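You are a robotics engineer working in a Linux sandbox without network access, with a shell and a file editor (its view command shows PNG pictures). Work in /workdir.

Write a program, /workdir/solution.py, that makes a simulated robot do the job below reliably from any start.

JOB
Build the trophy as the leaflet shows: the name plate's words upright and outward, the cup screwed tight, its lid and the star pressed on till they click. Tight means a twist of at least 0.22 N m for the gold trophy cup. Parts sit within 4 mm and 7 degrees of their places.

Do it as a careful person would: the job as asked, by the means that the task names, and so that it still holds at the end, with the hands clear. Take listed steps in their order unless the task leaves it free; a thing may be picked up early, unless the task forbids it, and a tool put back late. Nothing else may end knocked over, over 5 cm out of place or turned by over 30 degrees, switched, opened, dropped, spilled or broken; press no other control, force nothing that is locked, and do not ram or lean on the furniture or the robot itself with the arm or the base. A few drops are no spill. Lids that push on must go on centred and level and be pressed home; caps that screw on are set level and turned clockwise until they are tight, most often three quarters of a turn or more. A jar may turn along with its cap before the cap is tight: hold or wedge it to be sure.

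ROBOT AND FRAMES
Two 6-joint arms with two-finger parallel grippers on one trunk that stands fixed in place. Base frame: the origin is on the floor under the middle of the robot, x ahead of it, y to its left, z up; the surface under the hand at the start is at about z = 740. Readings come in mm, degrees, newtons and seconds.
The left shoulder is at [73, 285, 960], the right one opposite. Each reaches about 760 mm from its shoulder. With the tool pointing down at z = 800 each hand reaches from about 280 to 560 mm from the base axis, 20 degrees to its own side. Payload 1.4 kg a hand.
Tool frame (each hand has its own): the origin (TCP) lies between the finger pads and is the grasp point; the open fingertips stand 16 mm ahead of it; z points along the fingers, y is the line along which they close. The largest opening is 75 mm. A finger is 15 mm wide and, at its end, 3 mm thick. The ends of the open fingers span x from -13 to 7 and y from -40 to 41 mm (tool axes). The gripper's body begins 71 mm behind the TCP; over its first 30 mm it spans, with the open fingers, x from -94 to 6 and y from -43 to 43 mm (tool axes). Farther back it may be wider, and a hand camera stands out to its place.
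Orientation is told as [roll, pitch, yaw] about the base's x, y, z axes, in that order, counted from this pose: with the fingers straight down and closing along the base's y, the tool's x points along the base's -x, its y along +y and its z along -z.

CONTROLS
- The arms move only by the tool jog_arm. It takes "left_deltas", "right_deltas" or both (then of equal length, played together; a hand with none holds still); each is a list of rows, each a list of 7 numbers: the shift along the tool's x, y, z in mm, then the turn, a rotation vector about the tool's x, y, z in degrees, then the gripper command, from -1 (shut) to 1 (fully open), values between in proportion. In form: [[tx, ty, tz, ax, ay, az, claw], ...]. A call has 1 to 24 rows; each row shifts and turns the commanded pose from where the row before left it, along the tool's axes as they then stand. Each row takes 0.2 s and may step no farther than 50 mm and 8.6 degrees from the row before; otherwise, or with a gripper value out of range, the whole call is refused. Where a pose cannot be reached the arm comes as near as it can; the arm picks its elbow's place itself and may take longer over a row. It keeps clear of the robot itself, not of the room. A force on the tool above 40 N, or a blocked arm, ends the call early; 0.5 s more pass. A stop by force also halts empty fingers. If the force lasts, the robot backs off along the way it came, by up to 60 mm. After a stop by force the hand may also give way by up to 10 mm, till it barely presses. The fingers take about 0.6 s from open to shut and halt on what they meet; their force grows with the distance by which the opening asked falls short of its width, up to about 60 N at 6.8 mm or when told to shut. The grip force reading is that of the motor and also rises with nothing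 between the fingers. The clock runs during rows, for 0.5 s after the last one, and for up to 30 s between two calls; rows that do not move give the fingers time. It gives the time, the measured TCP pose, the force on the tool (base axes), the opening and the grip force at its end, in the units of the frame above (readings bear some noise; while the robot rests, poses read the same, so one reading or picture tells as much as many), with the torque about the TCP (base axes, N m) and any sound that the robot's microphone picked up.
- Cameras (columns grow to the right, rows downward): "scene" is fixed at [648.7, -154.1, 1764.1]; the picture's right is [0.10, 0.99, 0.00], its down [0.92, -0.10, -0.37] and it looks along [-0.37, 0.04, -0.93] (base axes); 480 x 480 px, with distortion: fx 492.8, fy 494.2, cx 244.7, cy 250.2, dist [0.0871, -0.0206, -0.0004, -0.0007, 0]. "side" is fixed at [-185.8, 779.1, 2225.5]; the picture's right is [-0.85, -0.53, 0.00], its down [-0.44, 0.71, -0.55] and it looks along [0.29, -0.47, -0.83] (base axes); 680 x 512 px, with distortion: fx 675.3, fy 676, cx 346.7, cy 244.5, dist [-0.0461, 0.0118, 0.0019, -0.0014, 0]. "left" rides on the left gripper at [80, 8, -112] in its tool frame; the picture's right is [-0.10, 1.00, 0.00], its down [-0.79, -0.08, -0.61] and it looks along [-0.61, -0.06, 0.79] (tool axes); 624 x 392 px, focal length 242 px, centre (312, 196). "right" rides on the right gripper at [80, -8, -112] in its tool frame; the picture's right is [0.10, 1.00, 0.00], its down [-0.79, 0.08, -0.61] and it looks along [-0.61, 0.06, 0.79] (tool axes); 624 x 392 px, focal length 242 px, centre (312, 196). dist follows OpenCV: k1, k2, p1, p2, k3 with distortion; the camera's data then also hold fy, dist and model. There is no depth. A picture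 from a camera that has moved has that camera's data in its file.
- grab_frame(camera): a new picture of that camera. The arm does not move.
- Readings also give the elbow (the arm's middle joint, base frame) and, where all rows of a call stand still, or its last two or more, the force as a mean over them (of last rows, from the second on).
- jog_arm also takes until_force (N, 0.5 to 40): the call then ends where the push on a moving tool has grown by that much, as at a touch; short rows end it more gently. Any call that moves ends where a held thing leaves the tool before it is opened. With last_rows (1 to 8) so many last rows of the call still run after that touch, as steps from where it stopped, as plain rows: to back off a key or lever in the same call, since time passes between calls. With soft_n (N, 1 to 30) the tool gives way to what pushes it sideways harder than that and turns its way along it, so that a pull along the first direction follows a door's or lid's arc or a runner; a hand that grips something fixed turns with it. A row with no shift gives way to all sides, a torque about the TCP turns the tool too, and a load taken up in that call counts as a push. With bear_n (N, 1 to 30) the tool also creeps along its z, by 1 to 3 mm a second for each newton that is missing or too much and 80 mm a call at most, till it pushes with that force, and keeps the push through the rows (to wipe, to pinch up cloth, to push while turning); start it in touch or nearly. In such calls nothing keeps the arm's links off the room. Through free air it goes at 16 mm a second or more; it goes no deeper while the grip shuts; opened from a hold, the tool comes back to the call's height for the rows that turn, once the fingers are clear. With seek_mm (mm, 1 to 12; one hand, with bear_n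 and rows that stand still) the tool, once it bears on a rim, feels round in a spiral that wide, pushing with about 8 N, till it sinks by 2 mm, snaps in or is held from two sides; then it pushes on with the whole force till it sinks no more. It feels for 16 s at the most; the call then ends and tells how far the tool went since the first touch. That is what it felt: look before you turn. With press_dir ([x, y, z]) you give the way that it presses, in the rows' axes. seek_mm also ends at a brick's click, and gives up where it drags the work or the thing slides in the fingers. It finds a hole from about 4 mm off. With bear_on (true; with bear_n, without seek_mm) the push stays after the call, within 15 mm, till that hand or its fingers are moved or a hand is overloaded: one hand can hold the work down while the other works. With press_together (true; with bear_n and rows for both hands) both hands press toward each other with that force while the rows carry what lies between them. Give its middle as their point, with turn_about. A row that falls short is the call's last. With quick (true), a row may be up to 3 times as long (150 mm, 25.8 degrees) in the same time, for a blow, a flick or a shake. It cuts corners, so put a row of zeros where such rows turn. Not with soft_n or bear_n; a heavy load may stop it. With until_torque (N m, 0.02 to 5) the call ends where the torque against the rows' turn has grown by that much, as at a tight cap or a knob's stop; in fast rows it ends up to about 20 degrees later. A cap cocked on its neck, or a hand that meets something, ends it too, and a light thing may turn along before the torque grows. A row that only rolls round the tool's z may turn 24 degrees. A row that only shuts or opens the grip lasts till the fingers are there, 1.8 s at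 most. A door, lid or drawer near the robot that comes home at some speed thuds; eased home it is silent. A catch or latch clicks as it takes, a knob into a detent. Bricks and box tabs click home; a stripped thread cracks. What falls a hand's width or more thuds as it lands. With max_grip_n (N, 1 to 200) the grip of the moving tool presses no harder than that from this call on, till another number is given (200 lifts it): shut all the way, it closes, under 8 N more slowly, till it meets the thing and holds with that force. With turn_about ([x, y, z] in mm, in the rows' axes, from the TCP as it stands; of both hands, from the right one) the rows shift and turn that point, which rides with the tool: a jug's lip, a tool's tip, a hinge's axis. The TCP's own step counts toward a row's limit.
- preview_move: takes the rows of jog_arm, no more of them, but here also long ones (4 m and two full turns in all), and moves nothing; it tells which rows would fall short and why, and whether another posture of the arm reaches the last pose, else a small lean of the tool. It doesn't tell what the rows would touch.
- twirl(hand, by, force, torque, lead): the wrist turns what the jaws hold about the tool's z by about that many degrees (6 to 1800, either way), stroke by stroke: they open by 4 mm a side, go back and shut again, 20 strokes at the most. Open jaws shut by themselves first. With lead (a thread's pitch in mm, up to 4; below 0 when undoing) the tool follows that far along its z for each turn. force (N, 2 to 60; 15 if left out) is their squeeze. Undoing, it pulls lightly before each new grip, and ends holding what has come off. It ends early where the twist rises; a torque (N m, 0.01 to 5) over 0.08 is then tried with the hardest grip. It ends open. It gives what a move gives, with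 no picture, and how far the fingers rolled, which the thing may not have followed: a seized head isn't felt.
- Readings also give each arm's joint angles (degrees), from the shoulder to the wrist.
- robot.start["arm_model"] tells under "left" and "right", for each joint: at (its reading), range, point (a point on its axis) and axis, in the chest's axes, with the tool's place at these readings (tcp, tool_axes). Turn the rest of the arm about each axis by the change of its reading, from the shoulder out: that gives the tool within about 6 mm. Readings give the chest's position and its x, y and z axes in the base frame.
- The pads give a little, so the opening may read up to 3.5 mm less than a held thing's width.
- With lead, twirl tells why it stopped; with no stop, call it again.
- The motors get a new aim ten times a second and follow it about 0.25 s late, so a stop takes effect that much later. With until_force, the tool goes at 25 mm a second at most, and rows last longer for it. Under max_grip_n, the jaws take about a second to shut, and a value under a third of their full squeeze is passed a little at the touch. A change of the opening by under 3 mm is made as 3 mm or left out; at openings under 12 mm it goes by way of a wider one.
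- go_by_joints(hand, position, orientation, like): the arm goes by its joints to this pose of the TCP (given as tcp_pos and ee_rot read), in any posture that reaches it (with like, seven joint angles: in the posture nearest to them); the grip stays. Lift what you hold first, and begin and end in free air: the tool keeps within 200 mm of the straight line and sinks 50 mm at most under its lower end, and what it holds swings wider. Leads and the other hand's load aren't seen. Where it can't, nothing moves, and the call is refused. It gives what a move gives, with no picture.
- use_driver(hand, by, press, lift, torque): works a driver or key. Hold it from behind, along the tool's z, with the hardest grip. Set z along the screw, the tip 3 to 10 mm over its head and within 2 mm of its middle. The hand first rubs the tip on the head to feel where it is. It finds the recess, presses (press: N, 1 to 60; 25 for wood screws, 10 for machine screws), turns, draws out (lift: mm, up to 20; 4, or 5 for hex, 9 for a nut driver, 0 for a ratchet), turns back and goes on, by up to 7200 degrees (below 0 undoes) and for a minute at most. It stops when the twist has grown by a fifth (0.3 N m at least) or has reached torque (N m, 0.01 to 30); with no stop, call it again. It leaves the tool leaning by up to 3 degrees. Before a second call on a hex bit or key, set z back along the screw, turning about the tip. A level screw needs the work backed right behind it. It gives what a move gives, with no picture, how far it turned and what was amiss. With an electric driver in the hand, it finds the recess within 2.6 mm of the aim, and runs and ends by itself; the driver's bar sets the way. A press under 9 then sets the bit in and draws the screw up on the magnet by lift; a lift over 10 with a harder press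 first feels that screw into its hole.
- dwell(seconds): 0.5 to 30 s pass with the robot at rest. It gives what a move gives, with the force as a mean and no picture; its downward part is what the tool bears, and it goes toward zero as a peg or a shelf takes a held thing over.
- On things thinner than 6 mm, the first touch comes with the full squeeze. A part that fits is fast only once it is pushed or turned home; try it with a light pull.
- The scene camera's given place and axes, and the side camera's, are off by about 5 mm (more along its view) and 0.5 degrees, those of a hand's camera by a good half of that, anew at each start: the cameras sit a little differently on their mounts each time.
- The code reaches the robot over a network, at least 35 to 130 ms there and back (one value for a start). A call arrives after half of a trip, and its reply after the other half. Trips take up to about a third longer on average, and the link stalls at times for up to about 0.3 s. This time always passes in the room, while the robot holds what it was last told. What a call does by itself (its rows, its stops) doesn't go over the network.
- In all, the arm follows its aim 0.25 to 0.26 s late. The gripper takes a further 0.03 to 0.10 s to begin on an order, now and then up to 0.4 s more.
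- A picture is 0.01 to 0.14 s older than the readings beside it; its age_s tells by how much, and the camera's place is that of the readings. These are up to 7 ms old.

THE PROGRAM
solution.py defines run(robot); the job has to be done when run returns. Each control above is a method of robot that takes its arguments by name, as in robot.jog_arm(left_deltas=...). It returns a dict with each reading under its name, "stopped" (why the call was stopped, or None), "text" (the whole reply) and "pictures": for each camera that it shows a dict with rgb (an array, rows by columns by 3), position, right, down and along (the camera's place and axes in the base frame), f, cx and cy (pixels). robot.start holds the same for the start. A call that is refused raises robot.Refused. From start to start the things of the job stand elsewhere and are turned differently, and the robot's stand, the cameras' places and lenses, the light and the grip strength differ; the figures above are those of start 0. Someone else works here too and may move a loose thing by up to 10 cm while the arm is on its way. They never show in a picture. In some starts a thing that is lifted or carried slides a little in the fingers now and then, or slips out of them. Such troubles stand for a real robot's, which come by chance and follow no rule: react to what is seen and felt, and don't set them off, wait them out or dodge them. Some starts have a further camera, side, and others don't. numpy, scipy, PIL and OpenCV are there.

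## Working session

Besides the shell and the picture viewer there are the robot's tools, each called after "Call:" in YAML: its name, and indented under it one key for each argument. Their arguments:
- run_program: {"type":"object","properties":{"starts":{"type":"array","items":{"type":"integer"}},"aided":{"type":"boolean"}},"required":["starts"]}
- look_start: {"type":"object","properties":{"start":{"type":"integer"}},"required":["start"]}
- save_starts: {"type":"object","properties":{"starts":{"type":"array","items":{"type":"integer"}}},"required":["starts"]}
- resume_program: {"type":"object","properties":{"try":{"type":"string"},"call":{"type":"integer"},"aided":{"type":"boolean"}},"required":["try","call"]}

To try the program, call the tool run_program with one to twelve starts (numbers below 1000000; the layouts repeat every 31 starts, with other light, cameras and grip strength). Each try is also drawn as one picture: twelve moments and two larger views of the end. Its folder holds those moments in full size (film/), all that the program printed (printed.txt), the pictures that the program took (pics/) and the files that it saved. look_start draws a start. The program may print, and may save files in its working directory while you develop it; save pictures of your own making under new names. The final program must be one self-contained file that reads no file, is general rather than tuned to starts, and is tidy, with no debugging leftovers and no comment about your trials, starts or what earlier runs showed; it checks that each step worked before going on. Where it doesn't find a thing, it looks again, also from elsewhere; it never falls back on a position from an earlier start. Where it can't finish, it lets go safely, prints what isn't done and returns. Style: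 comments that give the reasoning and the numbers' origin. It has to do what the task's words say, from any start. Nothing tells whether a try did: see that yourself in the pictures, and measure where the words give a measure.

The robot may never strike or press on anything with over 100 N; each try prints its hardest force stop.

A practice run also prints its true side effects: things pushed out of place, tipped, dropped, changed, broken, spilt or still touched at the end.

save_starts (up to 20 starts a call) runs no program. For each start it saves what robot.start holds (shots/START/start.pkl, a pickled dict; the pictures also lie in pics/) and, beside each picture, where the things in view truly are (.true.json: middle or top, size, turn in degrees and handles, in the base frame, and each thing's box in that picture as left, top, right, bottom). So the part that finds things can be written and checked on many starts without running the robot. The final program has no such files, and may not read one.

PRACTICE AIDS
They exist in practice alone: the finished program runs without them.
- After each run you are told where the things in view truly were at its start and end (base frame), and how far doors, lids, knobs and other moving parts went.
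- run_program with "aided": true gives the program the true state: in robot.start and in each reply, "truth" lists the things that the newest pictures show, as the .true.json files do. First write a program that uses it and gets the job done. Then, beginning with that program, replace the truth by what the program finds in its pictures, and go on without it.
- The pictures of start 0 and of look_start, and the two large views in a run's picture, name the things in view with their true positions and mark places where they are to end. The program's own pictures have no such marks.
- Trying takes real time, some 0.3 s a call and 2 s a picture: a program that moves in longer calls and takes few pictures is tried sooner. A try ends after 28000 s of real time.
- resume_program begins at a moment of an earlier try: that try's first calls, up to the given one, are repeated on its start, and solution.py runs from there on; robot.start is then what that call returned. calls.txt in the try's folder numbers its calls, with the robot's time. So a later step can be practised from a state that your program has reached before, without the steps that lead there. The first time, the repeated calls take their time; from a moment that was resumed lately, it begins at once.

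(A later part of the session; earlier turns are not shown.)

Call:
run_program:
  starts: [2037,2045,2016,2020,2017,2030,2031,2034,2041,2043,2027,2022]
  aided: false

```text
start 2037: the program ran to its end; ended at 1327 s after 786 calls; force stops 0; side effects: none; picture: runs/078_start2037/film.png
truly, at the start (base frame, mm): trophy base middle [458.0, 76.0, 824.0], turned 112.0 degrees; silver name plate middle [676.0, -111.0, 763.0], turned -173.0 degrees; white marble drum middle [410.0, -73.0, 749.0], turned 65.0 degrees; gold column dish middle [275.0, -71.0, 746.0], turned -26.0 degrees; blue column middle [507.0, -245.0, 775.0], turned -147.0 degrees; silver column top middle [384.0, -412.0, 748.0], turned 143.0 degrees; gold cup stem middle [621.0, 100.0, 754.0], turned 3.0 degrees; gold trophy cup middle [251.0, -291.0, 769.0], turned 34.0 degrees; gold cup lid middle [348.0, -243.0, 755.0], turned -144.0 degrees; red star middle [555.0, -30.0, 746.0], turned -126.0 degrees
truly, at the end (base frame, mm): trophy base middle [266.0, -485.0, 824.0], turned 48.0 degrees; silver name plate middle [299.0, -515.0, 764.0], turned 48.0 degrees; white marble drum middle [264.0, -483.0, 779.0], turned -97.0 degrees; gold column dish middle [264.0, -484.0, 794.0], turned 149.0 degrees; blue column middle [264.0, -484.0, 827.0], turned 76.0 degrees; silver column top middle [264.0, -484.0, 863.0], turned 19.0 degrees; gold cup stem middle [264.0, -483.0, 885.0], turned 157.0 degrees; gold trophy cup middle [264.0, -483.0, 928.0], turned -18.0 degrees; gold cup lid middle [264.0, -483.0, 966.0], turned 160.0 degrees; red star middle [264.0, -483.0, 998.0], turned -131.0 degrees; leaflet middle [635.0, -409.0, 873.0], turned -136.0 degrees
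Done: kit found.
Done: name plate put in.
Done: drum put on.
Done: dish put on.
Done: column put on.
Done: top put on.
Done: stem put on.
Done: cup put on.
Done: cup screwed tight.
Done: lid pressed on.
Done: star pressed on.

start 2045: the program ran to its end; ended at 1406 s after 809 calls; force stops 0; side effects: none; picture: runs/078_start2045/film.png
truly, at the start (base frame, mm): trophy base middle [498.0, -108.0, 824.0], turned -79.0 degrees; silver name plate middle [619.0, 259.0, 763.0], turned -70.0 degrees; white marble drum middle [534.0, 210.0, 749.0], turned -97.0 degrees; gold column dish middle [629.0, -77.0, 746.0], turned 58.0 degrees; blue column middle [461.0, 215.0, 775.0], turned -93.0 degrees; silver column top middle [521.0, 120.0, 748.0], turned 162.0 degrees; gold cup stem middle [393.0, 293.0, 754.0], turned -106.0 degrees; gold trophy cup middle [613.0, 17.0, 769.0], turned 90.0 degrees; gold cup lid middle [520.0, -340.0, 755.0], turned 160.0 degrees; red star middle [519.0, 398.0, 746.0], turned -176.0 degrees
truly, at the end (base frame, mm): trophy base middle [395.0, -245.0, 824.0], turned 103.0 degrees; silver name plate middle [439.0, -234.0, 764.0], turned 103.0 degrees; white marble drum middle [393.0, -245.0, 779.0], turned 156.0 degrees; gold column dish middle [393.0, -245.0, 794.0], turned -5.0 degrees; blue column middle [393.0, -244.0, 827.0], turned 157.0 degrees; silver column top middle [393.0, -245.0, 864.0], turned 51.0 degrees; gold cup stem middle [393.0, -246.0, 885.0], turned 116.0 degrees; gold trophy cup middle [393.0, -245.0, 928.0], turned 149.0 degrees; gold cup lid middle [393.0, -245.0, 967.0], turned 169.0 degrees; red star middle [393.0, -245.0, 998.0], turned -78.0 degrees
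Done: kit found.
Done: name plate put in.
Done: drum put on.
Done: dish put on.
Done: column put on.
Done: top put on.
Done: stem put on.
Done: cup put on.
Done: cup screwed tight.
Done: lid pressed on.
Done: star pressed on.

start 2016: the program ran to its end; ended at 1270 s after 773 calls; force stops 0; side effects: none; picture: runs/078_start2016/film.png
truly, at the start (base frame, mm): trophy base middle [224.0, -150.0, 824.0], turned 44.0 degrees; silver name plate middle [503.0, 53.0, 763.0], turned -122.0 degrees; white marble drum middle [286.0, 10.0, 749.0], turned 126.0 degrees; gold column dish middle [229.0, -316.0, 746.0], turned -61.0 degrees; blue column middle [481.0, -102.0, 775.0], turned 111.0 degrees; silver column top middle [361.0, -159.0, 748.0], turned -65.0 degrees; gold cup stem middle [290.0, 170.0, 754.0], turned 14.0 degrees; gold trophy cup middle [366.0, -302.0, 769.0], turned 15.0 degrees; gold cup lid middle [474.0, -217.0, 755.0], turned -163.0 degrees; red star middle [491.0, 161.0, 746.0], turned 47.0 degrees; parts stand middle [490.0, 31.0, 747.0], turned -122.0 degrees; leaflet middle [675.0, -186.0, 873.0], turned -89.0 degrees
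truly, at the end (base frame, mm): trophy base middle [255.0, -123.0, 824.0], turned 131.0 degrees; silver name plate middle [288.0, -94.0, 764.0], turned 131.0 degrees; white marble drum middle [253.0, -124.0, 779.0], turned 61.0 degrees; gold column dish middle [253.0, -124.0, 794.0], turned -130.0 degrees; blue column middle [254.0, -124.0, 827.0], turned 73.0 degrees; silver column top middle [253.0, -124.0, 864.0], turned -107.0 degrees; gold cup stem middle [253.0, -125.0, 885.0], turned -85.0 degrees; gold trophy cup middle [253.0, -125.0, 928.0], turned -174.0 degrees; gold cup lid middle [253.0, -125.0, 967.0], turned -137.0 degrees; red star middle [253.0, -125.0, 998.0], turned -48.0 degrees
Done: kit found.
Done: name plate put in.
Done: drum put on.
Done: dish put on.
Done: column put on.
Done: top put on.
Mishap: the right arm cannot reach that far.
Mishap: the stem is caught on the way down.
Done: stem put on.
Done: cup put on.
Done: cup screwed tight.
Done: lid pressed on.
Done: star pressed on.

start 2020: the program ran to its end; ended at 1190 s after 684 calls; force stops 0; side effects: none; picture: runs/078_start2020/film.png
truly, at the start (base frame, mm): trophy base middle [628.0, 55.0, 824.0], turned -88.0 degrees; silver name plate middle [617.0, 242.0, 763.0], turned -104.0 degrees; white marble drum middle [428.0, 23.0, 749.0], turned -159.0 degrees; gold column dish middle [461.0, -132.0, 746.0], turned -54.0 degrees; blue column middle [517.0, 318.0, 775.0], turned 146.0 degrees; silver column top middle [568.0, -102.0, 748.0], turned -6.0 degrees; gold cup stem middle [425.0, 262.0, 754.0], turned -11.0 degrees; gold trophy cup middle [467.0, 145.0, 769.0], turned -30.0 degrees; gold cup lid middle [554.0, -313.0, 755.0], turned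 -35.0 degrees; red star middle [381.0, 121.0, 746.0], turned -58.0 degrees
truly, at the end (base frame, mm): trophy base middle [347.0, -169.0, 824.0], turned 120.0 degrees; silver name plate middle [386.0, -147.0, 764.0], turned 120.0 degrees; white marble drum middle [344.0, -170.0, 779.0], turned 97.0 degrees; gold column dish middle [345.0, -170.0, 794.0], turned -149.0 degrees; blue column middle [346.0, -170.0, 827.0], turned -5.0 degrees; silver column top middle [345.0, -170.0, 864.0], turned -82.0 degrees; gold cup stem middle [345.0, -170.0, 886.0], turned -158.0 degrees; gold trophy cup middle [345.0, -170.0, 929.0], turned 156.0 degrees; gold cup lid middle [345.0, -170.0, 967.0], turned 6.0 degrees; red star middle [345.0, -170.0, 999.0], turned -58.0 degrees
Done: kit found.
Done: name plate put in.
Done: drum put on.
Done: dish put on.
Done: column put on.
Done: top put on.
Done: stem put on.
Done: cup put on.
Done: cup screwed tight.
Done: lid pressed on.
Done: star pressed on.

start 2017: the program ran to its end; ended at 1101 s after 665 calls; force stops 0; side effects: none; picture: runs/078_start2017/film.png
truly, at the start (base frame, mm): trophy base middle [352.0, -35.0, 824.0], turned -110.0 degrees; silver name plate middle [490.0, 82.0, 763.0], turned -117.0 degrees; white marble drum middle [585.0, 203.0, 749.0], turned 88.0 degrees; gold column dish middle [387.0, -370.0, 746.0], turned 35.0 degrees; blue column middle [484.0, -106.0, 775.0], turned 40.0 degrees; silver column top middle [479.0, -493.0, 748.0], turned -139.0 degrees; gold cup stem middle [270.0, 204.0, 754.0], turned 130.0 degrees; gold trophy cup middle [353.0, -192.0, 769.0], turned 178.0 degrees; gold cup lid middle [482.0, -284.0, 755.0], turned 4.0 degrees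; red star middle [478.0, -183.0, 746.0], turned 51.0 degrees; parts stand middle [479.0, 60.0, 747.0], turned -117.0 degrees
truly, at the end (base frame, mm): trophy base middle [262.0, -63.0, 824.0], turned 162.0 degrees; silver name plate middle [276.0, -21.0, 764.0], turned 162.0 degrees; white marble drum middle [262.0, -65.0, 779.0], turned 25.0 degrees; gold column dish middle [262.0, -65.0, 794.0], turned 72.0 degrees; blue column middle [262.0, -65.0, 827.0], turned 32.0 degrees; silver column top middle [262.0, -66.0, 863.0], turned -89.0 degrees; gold cup stem middle [262.0, -66.0, 885.0], turned 83.0 degrees; gold trophy cup middle [262.0, -66.0, 928.0], turned -30.0 degrees; gold cup lid middle [262.0, -66.0, 966.0], turned 47.0 degrees; red star middle [262.0, -66.0, 998.0], turned -15.0 degrees
Done: kit found.
Done: name plate put in.
Done: drum put on.
Done: dish put on.
Done: column put on.
Done: top put on.
Done: stem put on.
Done: cup put on.
Done: cup screwed tight.
Done: lid pressed on.
Done: star pressed on.

start 2030: the program ran to its end; ended at 1259 s after 715 calls; force stops 0; side effects: none; picture: runs/078_start2030/film.png
truly, at the start (base frame, mm): trophy base middle [409.0, -252.0, 824.0], turned 159.0 degrees; silver name plate middle [551.0, 11.0, 763.0], turned -107.0 degrees; white marble drum middle [505.0, 168.0, 749.0], turned -26.0 degrees; gold column dish middle [397.0, -393.0, 746.0], turned 169.0 degrees; blue column middle [418.0, -41.0, 775.0], turned 162.0 degrees; silver column top middle [687.0, -446.0, 748.0], turned 174.0 degrees; gold cup stem middle [427.0, 174.0, 754.0], turned -158.0 degrees; gold trophy cup middle [549.0, -442.0, 769.0], turned -178.0 degrees; gold cup lid middle [634.0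, -197.0, 755.0], turned -80.0 degrees; red star middle [539.0, -317.0, 746.0], turned 157.0 degrees; parts stand middle [544.0, -13.0, 747.0], turned -107.0 degrees
truly, at the end (base frame, mm): trophy base middle [346.0, -161.0, 824.0], turned 122.0 degrees; silver name plate middle [384.0, -138.0, 764.0], turned 122.0 degrees; white marble drum middle [344.0, -162.0, 779.0], turned -173.0 degrees; gold column dish middle [343.0, -163.0, 794.0], turned 133.0 degrees; blue column middle [343.0, -162.0, 827.0], turned 71.0 degrees; silver column top middle [343.0, -162.0, 864.0], turned 138.0 degrees; gold cup stem middle [343.0, -162.0, 885.0], turned 41.0 degrees; gold trophy cup middle [343.0, -162.0, 928.0], turned -69.0 degrees; gold cup lid middle [343.0, -162.0, 967.0], turned -61.0 degrees; red star middle [343.0, -162.0, 998.0], turned -54.0 degrees
Done: kit found.
Done: name plate put in.
Done: drum put on.
Done: dish put on.
Done: column put on.
Done: top put on.
Done: stem put on.
Done: cup put on.
Done: cup screwed tight.
Done: lid pressed on.
Done: star pressed on.

start 2031: the program ran to its end; ended at 1317 s after 762 calls; force stops 0; side effects: none; picture: runs/078_start2031/film.png
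truly, at the start (base frame, mm): trophy base middle [575.0, 62.0, 824.0], turned 148.0 degrees; silver name plate middle [407.0, 200.0, 763.0], turned -46.0 degrees; white marble drum middle [521.0, -100.0, 749.0], turned 31.0 degrees; gold column dish middle [586.0, -242.0, 746.0], turned -36.0 degrees; blue column middle [327.0, -6.0, 775.0], turned 137.0 degrees; silver column top middle [706.0, -102.0, 748.0], turned -116.0 degrees; gold cup stem middle [430.0, -69.0, 754.0], turned 152.0 degrees; gold trophy cup middle [450.0, -191.0, 769.0], turned 48.0 degrees; gold cup lid middle [484.0, -5.0, 755.0], turned -157.0 degrees; red star middle [275.0, 55.0, 746.0], turned -30.0 degrees; parts stand middle [424.0, 182.0, 747.0], turned -46.0 degrees
truly, at the end (base frame, mm): trophy base middle [274.0, 171.0, 824.0], turned -119.0 degrees; silver name plate middle [235.0, 192.0, 764.0], turned -119.0 degrees; white marble drum middle [276.0, 170.0, 779.0], turned -58.0 degrees; gold column dish middle [277.0, 169.0, 794.0], turned -97.0 degrees; blue column middle [276.0, 170.0, 827.0], turned 43.0 degrees; silver column top middle [277.0, 170.0, 864.0], turned 177.0 degrees; gold cup stem middle [277.0, 170.0, 885.0], turned 53.0 degrees; gold trophy cup middle [276.0, 169.0, 928.0], turned 165.0 degrees; gold cup lid middle [276.0, 169.0, 967.0], turned -156.0 degrees; red star middle [276.0, 169.0, 998.0], turned -120.0 degrees; stock carton middle [382.0, 622.0, 785.0], turned -52.0 degrees; parts stand middle [422.0, 181.0, 747.0], turned -46.0 degrees
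Done: kit found.
Done: name plate put in.
Done: drum put on.
Done: dish put on.
Done: column put on.
Done: top put on.
Done: stem put on.
Done: cup put on.
Done: cup screwed tight.
Done: lid pressed on.
Done: star pressed on.

start 2034: the program ran to its end; ended at 1488 s after 803 calls; force stops 0; side effects: none; picture: runs/078_start2034/film.png
truly, at the start (base frame, mm): trophy base middle [495.0, -37.0, 824.0], turned -39.0 degrees; silver name plate middle [570.0, 187.0, 763.0], turned -112.0 degrees; white marble drum middle [435.0, 226.0, 749.0], turned -83.0 degrees; gold column dish middle [309.0, -208.0, 746.0], turned -158.0 degrees; blue column middle [372.0, 302.0, 775.0], turned 83.0 degrees; silver column top middle [320.0, -96.0, 748.0], turned -124.0 degrees; gold cup stem middle [275.0, 34.0, 754.0], turned 49.0 degrees; gold trophy cup middle [618.0, -105.0, 769.0], turned 59.0 degrees; gold cup lid middle [485.0, -309.0, 755.0], turned -164.0 degrees; red star middle [464.0, 343.0, 746.0], turned -39.0 degrees; parts stand middle [561.0, 164.0, 747.0], turned -112.0 degrees
truly, at the end (base frame, mm): trophy base middle [307.0, 140.0, 824.0], turned 65.0 degrees; silver name plate middle [348.0, 122.0, 764.0], turned 65.0 degrees; white marble drum middle [305.0, 141.0, 779.0], turned 116.0 degrees; gold column dish middle [305.0, 141.0, 794.0], turned 85.0 degrees; blue column middle [305.0, 140.0, 827.0], turned -97.0 degrees; silver column top middle [305.0, 141.0, 863.0], turned 112.0 degrees; gold cup stem middle [305.0, 141.0, 885.0], turned -94.0 degrees; gold trophy cup middle [305.0, 141.0, 928.0], turned 104.0 degrees; gold cup lid middle [286.0, -33.0, 755.0], turned -123.0 degrees; red star middle [464.0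, 343.0, 746.0], turned -39.0 degrees
Done: kit found.
Done: name plate put in.
Done: drum put on.
Done: dish put on.
Done: column put on.
Done: top put on.
Done: stem put on.
Done: cup put on.
Done: cup screwed tight.
Mishap: the left arm stopped: stopped in row 8 (left hand): the held thing left the tool; the commanded pose is now the measured one.
Mishap: the fingers did not close on the lid as they should.
Mishap: the fingers did not close on the lid as they should.
Mishap: the fingers did not close on the lid as they should.
Mishap: the fingers did not close on the lid as they should.
Mishap: the fingers did not close on the lid as they should.
Mishap: the fingers did not close on the lid as they should.
Mishap: the fingers did not close on the lid as they should.
Giving up, too many mishaps. Not done: lid pressed on; star pressed on.

start 2041: the program ran to its end; ended at 1365 s after 752 calls; force stops 0; side effects: none; picture: runs/078_start2041/film.png
truly, at the start (base frame, mm): trophy base middle [504.0, 24.0, 824.0], turned 69.0 degrees; silver name plate middle [643.0, 153.0, 763.0], turned -86.0 degrees; white marble drum middle [627.0, -74.0, 749.0], turned 137.0 degrees; gold column dish middle [588.0, -285.0, 746.0], turned 134.0 degrees; blue column middle [458.0, 239.0, 775.0], turned 123.0 degrees; silver column top middle [497.0, -308.0, 748.0], turned -97.0 degrees; gold cup stem middle [420.0, 165.0, 754.0], turned 101.0 degrees; gold trophy cup middle [501.0, -166.0, 769.0], turned 90.0 degrees; gold cup lid middle [371.0, -176.0, 755.0], turned 12.0 degrees; red star middle [430.0, -86.0, 746.0], turned -98.0 degrees; parts stand middle [645.0, 128.0, 747.0], turned -86.0 degrees
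truly, at the end (base frame, mm): trophy base middle [329.0, 89.0, 824.0], turned 56.0 degrees; silver name plate middle [366.0, 64.0, 764.0], turned 56.0 degrees; white marble drum middle [327.0, 91.0, 779.0], turned 37.0 degrees; gold column dish middle [327.0, 91.0, 794.0], turned 52.0 degrees; blue column middle [327.0, 91.0, 827.0], turned -51.0 degrees; silver column top middle [328.0, 91.0, 864.0], turned 157.0 degrees; gold cup stem middle [328.0, 91.0, 885.0], turned -67.0 degrees; gold trophy cup middle [327.0, 91.0, 928.0], turned 145.0 degrees; gold cup lid middle [327.0, 91.0, 966.0], turned 35.0 degrees; red star middle [327.0, 91.0, 998.0], turned -125.0 degrees
Done: kit found.
Mishap: the base is not where it was.
Done: name plate put in.
Done: drum put on.
Done: dish put on.
Done: column put on.
Mishap: the top is not where it was.
Done: top put on.
Done: stem put on.
Done: cup put on.
Done: cup screwed tight.
Done: lid pressed on.
Done: star pressed on.

start 2043: the program ran to its end; ended at 1178 s after 662 calls; force stops 0; side effects: none; picture: runs/078_start2043/film.png
truly, at the start (base frame, mm): trophy base middle [315.0, -37.0, 824.0], turned 121.0 degrees; silver name plate middle [422.0, 302.0, 763.0], turned -94.0 degrees; white marble drum middle [324.0, 248.0, 749.0], turned -131.0 degrees; gold column dish middle [438.0, -2.0, 746.0], turned 20.0 degrees; blue column middle [517.0, -40.0, 775.0], turned -9.0 degrees; silver column top middle [281.0, -193.0, 748.0], turned -50.0 degrees; gold cup stem middle [229.0, 289.0, 754.0], turned -172.0 degrees; gold trophy cup middle [516.0, -236.0, 769.0], turned 80.0 degrees; gold cup lid middle [326.0, -282.0, 755.0], turned 169.0 degrees; red star middle [388.0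, -157.0, 746.0], turned -100.0 degrees; parts stand middle [420.0, 277.0, 747.0], turned -94.0 degrees
truly, at the end (base frame, mm): trophy base middle [275.0, 64.0, 824.0], turned 54.0 degrees; silver name plate middle [310.0, 38.0, 764.0], turned 54.0 degrees; white marble drum middle [273.0, 65.0, 779.0], turned 41.0 degrees; gold column dish middle [272.0, 65.0, 794.0], turned -140.0 degrees; blue column middle [272.0, 65.0, 827.0], turned -174.0 degrees; silver column top middle [272.0, 66.0, 864.0], turned 174.0 degrees; gold cup stem middle [273.0, 65.0, 885.0], turned 46.0 degrees; gold trophy cup middle [273.0, 65.0, 928.0], turned 155.0 degrees; gold cup lid middle [273.0, 65.0, 967.0], turned -152.0 degrees; red star middle [273.0, 65.0, 998.0], turned -127.0 degrees; parts stand middle [420.0, 277.0, 747.0], turned -94.0 degrees
Done: kit found.
Done: name plate put in.
Done: drum put on.
Done: dish put on.
Done: column put on.
Done: top put on.
Done: stem put on.
Done: cup put on.
Done: cup screwed tight.
Done: lid pressed on.
Done: star pressed on.

start 2027: the program ran to its end; ended at 1153 s after 649 calls; force stops 0; side effects: none; picture: runs/078_start2027/film.png
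truly, at the start (base frame, mm): trophy base middle [529.0, -82.0, 824.0], turned 22.0 degrees; silver name plate middle [574.0, 159.0, 763.0], turned -75.0 degrees; white marble drum middle [326.0, 222.0, 749.0], turned -86.0 degrees; gold column dish middle [443.0, 43.0, 746.0], turned -104.0 degrees; blue column middle [536.0, 362.0, 775.0], turned 158.0 degrees; silver column top middle [401.0, -125.0, 748.0], turned -68.0 degrees; gold cup stem middle [329.0, -21.0, 754.0], turned 33.0 degrees; gold trophy cup middle [471.0, -226.0, 769.0], turned 165.0 degrees; gold cup lid middle [286.0, -260.0, 755.0], turned 143.0 degrees; red star middle [381.0, 326.0, 746.0], turned 140.0 degrees; parts stand middle [581.0, 135.0, 747.0], turned -75.0 degrees
truly, at the end (base frame, mm): trophy base middle [280.0, -146.0, 824.0], turned 126.0 degrees; silver name plate middle [316.0, -119.0, 764.0], turned 126.0 degrees; white marble drum middle [278.0, -147.0, 779.0], turned 174.0 degrees; gold column dish middle [278.0, -147.0, 794.0], turned 171.0 degrees; blue column middle [278.0, -147.0, 827.0], turned -5.0 degrees; silver column top middle [278.0, -147.0, 864.0], turned -130.0 degrees; gold cup stem middle [278.0, -147.0, 885.0], turned -49.0 degrees; gold trophy cup middle [278.0, -148.0, 928.0], turned -104.0 degrees; gold cup lid middle [278.0, -148.0, 966.0], turned -136.0 degrees; red star middle [278.0, -148.0, 998.0], turned -53.0 degrees
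Done: kit found.
Done: name plate put in.
Done: drum put on.
Done: dish put on.
Done: column put on.
Done: top put on.
Done: stem put on.
Done: cup put on.
Done: cup screwed tight.
Done: lid pressed on.
Done: star pressed on.

start 2022: the program ran to its end; ended at 1359 s after 784 calls; force stops 0; side effects: none; picture: runs/078_start2022/film.png
truly, at the start (base frame, mm): trophy base middle [500.0, -76.0, 824.0], turned -135.0 degrees; silver name plate middle [705.0, 24.0, 763.0], turned -120.0 degrees; white marble drum middle [520.0, 194.0, 749.0], turned -67.0 degrees; gold column dish middle [486.0, -213.0, 746.0], turned 164.0 degrees; blue column middle [610.0, -115.0, 775.0], turned -48.0 degrees; silver column top middle [354.0, -416.0, 748.0], turned -174.0 degrees; gold cup stem middle [430.0, -153.0, 754.0], turned 48.0 degrees; gold trophy cup middle [554.0, 46.0, 769.0], turned -149.0 degrees; gold cup lid middle [344.0, 4.0, 755.0], turned 115.0 degrees; red star middle [375.0, -92.0, 746.0], turned -45.0 degrees; parts stand middle [693.0, 2.0, 747.0], turned -120.0 degrees
truly, at the end (base frame, mm): trophy base middle [290.0, -179.0, 824.0], turned 118.0 degrees; silver name plate middle [328.0, -158.0, 764.0], turned 118.0 degrees; white marble drum middle [288.0, -180.0, 779.0], turned -156.0 degrees; gold column dish middle [288.0, -180.0, 794.0], turned 98.0 degrees; blue column middle [288.0, -180.0, 827.0], turned -115.0 degrees; silver column top middle [288.0, -180.0, 864.0], turned 144.0 degrees; gold cup stem middle [287.0, -180.0, 885.0], turned -38.0 degrees; gold trophy cup middle [287.0, -180.0, 928.0], turned -77.0 degrees; gold cup lid middle [287.0, -180.0, 966.0], turned 96.0 degrees; red star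 middle [287.0, -180.0, 998.0], turned -61.0 degrees; ribbon spool middle [382.0, -693.0, 754.0], turned -128.0 degrees
Done: kit found.
Done: name plate put in.
Done: drum put on.
Done: dish put on.
Done: column put on.
Done: top put on.
Done: stem put on.
Done: cup put on.
Done: cup screwed tight.
Done: lid pressed on.
Mishap: the left arm stopped: stopped in row 10 (left hand): the held thing left the tool; the commanded pose is now the measured one.
Mishap: the left arm stopped: stopped in row 7 (left hand): the held thing left the tool; the commanded pose is now the measured one.
Done: star pressed on.
```

```bash
cd /workdir && ls runs/078_start2034 && ls runs/078_start2034/pics | tail -60 | grep png | tr '\n' ' '; grep -n "left the tool" runs/078_start2034/calls.txt | cut -c1-200; tail -150 runs/078_start2034/calls.txt | cut -c1-150 | head -60
```

```text
calls.txt
film
film.png
pics
printed.txt
solution.py
727_left.png 729_left.png 731_left.png 733_left.png 736_left.png 741_left.png 758_left.png 760_left.png 762_left.png 764_left.png 766_left.png 768_left.png 771_left.png 776_left.png 793_left.png 795_left.png 797_left.png 799_left.png 801_left.png 803_left.png 806_left.png 811_left.png 828_left.png 830_left.png 832_left.png 834_left.png 836_left.png 838_left.png 841_left.png 845_left.png 654 1187.7 s jog_arm
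655 1188.7 s jog_arm
656 1190.7 s jog_arm
657 1191.5 s jog_arm
658 1193.8 s jog_arm
659 1195.0 s jog_arm
660 1196.4 s jog_arm
661 1197.2 s go_by_joints
662 1198.3 s jog_arm
663 1199.7 s jog_arm
664 1200.9 s jog_arm
665 1201.6 s go_by_joints
666 1202.6 s jog_arm
667 1204.0 s jog_arm
668 1204.0 s grab_frame
669 1206.9 s jog_arm
670 1207.0 s grab_frame
671 1211.2 s jog_arm
672 1211.2 s grab_frame
673 1216.0 s jog_arm
674 1216.1 s grab_frame
675 1225.4 s jog_arm
676 1225.5 s grab_frame
677 1233.1 s jog_arm
678 1233.1 s grab_frame
679 1242.3 s jog_arm
680 1243.7 s jog_arm
681 1243.7 s grab_frame
682 1248.8 s jog_arm
683 1254.2 s jog_arm
684 1255.0 s jog_arm
685 1255.0 s grab_frame
686 1256.2 s jog_arm
687 1257.4 s jog_arm
688 1258.4 s jog_arm
689 1259.3 s jog_arm
690 1261.3 s jog_arm
691 1262.1 s jog_arm
692 1264.4 s jog_arm
693 1265.6 s jog_arm
694 1267.0 s jog_arm
695 1267.8 s go_by_joints
696 1268.9 s jog_arm
697 1270.3 s jog_arm
698 1271.5 s jog_arm
699 1272.2 s go_by_joints
700 1273.2 s jog_arm
701 1274.6 s jog_arm
702 1274.7 s grab_frame
703 1277.6 s jog_arm
704 1277.6 s grab_frame
705 1281.8 s jog_arm
706 1281.9 s grab_frame
707 1286.7 s jog_arm
708 1286.7 s grab_frame
709 1295.7 s jog_arm
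710 1295.8 s grab_frame
711 1303.3 s jog_arm
712 1303.3 s grab_frame
713 1312.5 s jog_arm
```

View /workdir/runs/078_start2034/film.png

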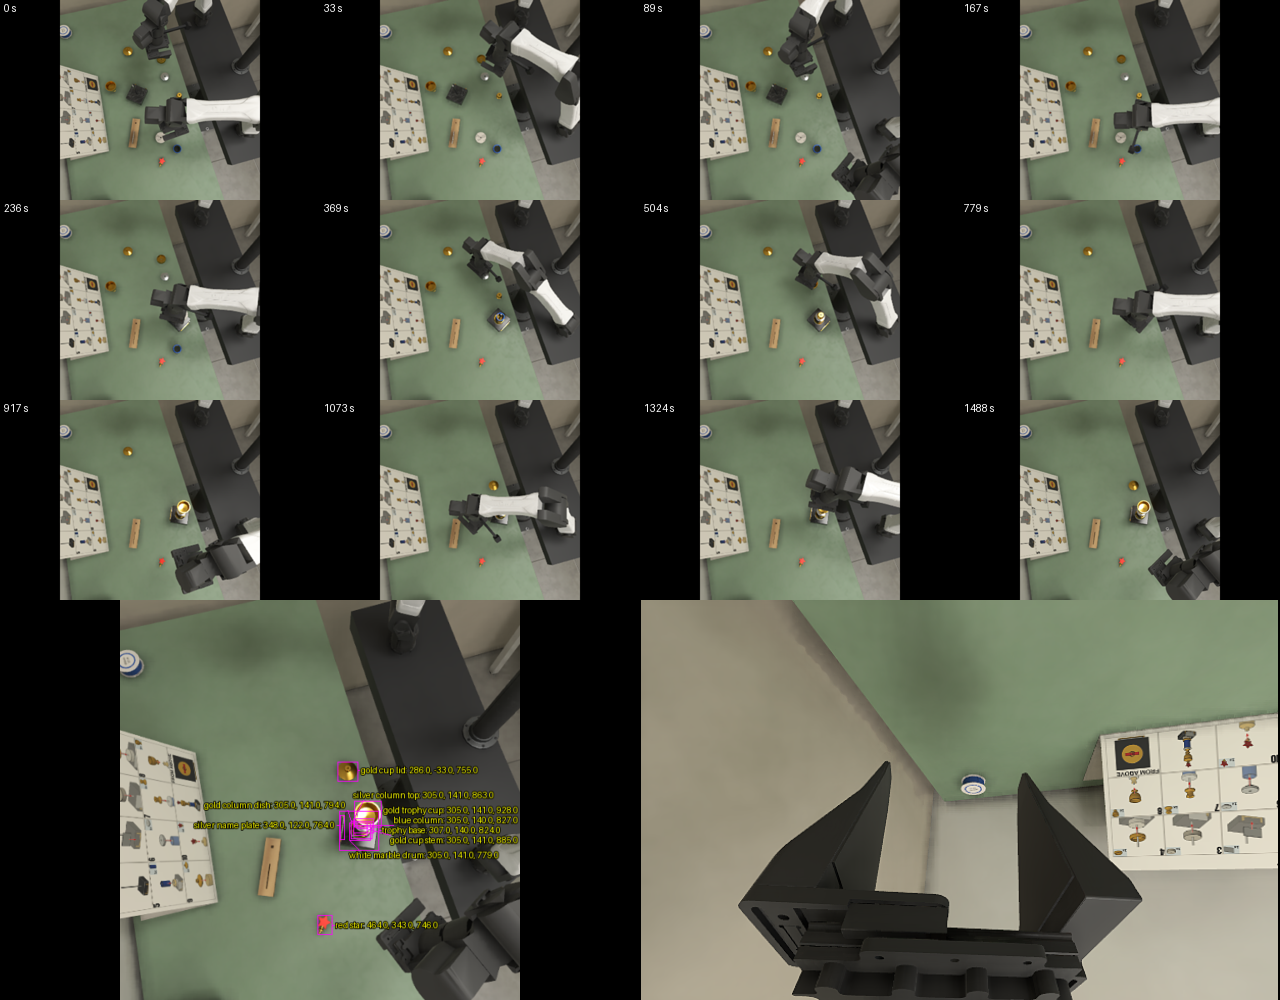

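```bash
cd /workdir && ls runs/078_start2034/pics | grep png | tail -75 | tr '\n' ' '; cat mont.py | head -20; python - <<'EOF'
import cv2,numpy as np,glob
fs=sorted(glob.glob('/workdir/runs/078_start2034/pics/*_left.png'))[-16:-4]
ims=[cv2.imread(f) for f in fs]
for im,f in zip(ims,fs): cv2.putText(im,f.split('/')[-1],(5,20),0,.6,(0,0,255),2)
cv2.imwrite('/workdir/tmp/m.png',np.vstack([np.hstack(ims[i:i+3]) for i in range(0,12,3)]))
EOF
```

```text
477_left.png 493_left.png 509_left.png 525_left.png 538_left.png 540_left.png 542_left.png 545_left.png 549_left.png 562_left.png 564_left.png 566_left.png 569_left.png 575_right.png 582_right.png 585_right.png 591_right.png 596_left.png 605_left.png 618_left.png 620_left.png 622_left.png 624_left.png 626_left.png 629_left.png 632_left.png 636_left.png 653_left.png 655_left.png 657_left.png 660_left.png 662_left.png 664_left.png 667_left.png 671_left.png 688_left.png 690_left.png 692_left.png 694_left.png 696_left.png 698_left.png 701_left.png 705_left.png 723_left.png 725_left.png 727_left.png 729_left.png 731_left.png 733_left.png 736_left.png 741_left.png 758_left.png 760_left.png 762_left.png 764_left.png 766_left.png 768_left.png 771_left.png 776_left.png 793_left.png 795_left.png 797_left.png 799_left.png 801_left.png 803_left.png 806_left.png 811_left.png 828_left.png 830_left.png 832_left.png 834_left.png 836_left.png 838_left.png 841_left.png 845_left.png import sys, numpy as np
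from PIL import Image, ImageDraw
def mont(files, out, cols=4, scale=1.0, crop=None, labels=None):
    ims=[Image.open(f).convert('RGB') if isinstance(f,str) else Image.fromarray(f) for f in files]
    if crop: ims=[i.crop(crop) for i in ims]
    ims=[i.resize((int(i.width*scale),int(i.height*scale)),Image.LANCZOS) for i in ims]
    w=max(i.width for i in ims); h=max(i.height for i in ims)
    rows=(len(ims)+cols-1)//cols
    M=Image.new('RGB',(w*cols,h*rows))
    d=ImageDraw.Draw(M)
    for k,i in enumerate(ims):
        M.paste(i,((k%cols)*w,(k//cols)*h))
        lab=labels[k] if labels else (files[k] if isinstance(files[k],str) else str(k))
        d.text(((k%cols)*w+2,(k//cols)*h+2),str(lab)[-40:],fill=(255,0,255))
    M.save(out)
def crops(items,out,cols=3,size=120,scale=5,rot=True):
    ims=[]
    for f,x,y in items:
        im=Image.open(f).convert('RGB') if isinstance(f,str) else Image.fromarray(f)
        im=im.crop((x-size//2,y-size//2,x+size//2,y+size//2)).resize((size*scale,size*scale),Image.BICUBIC)
```

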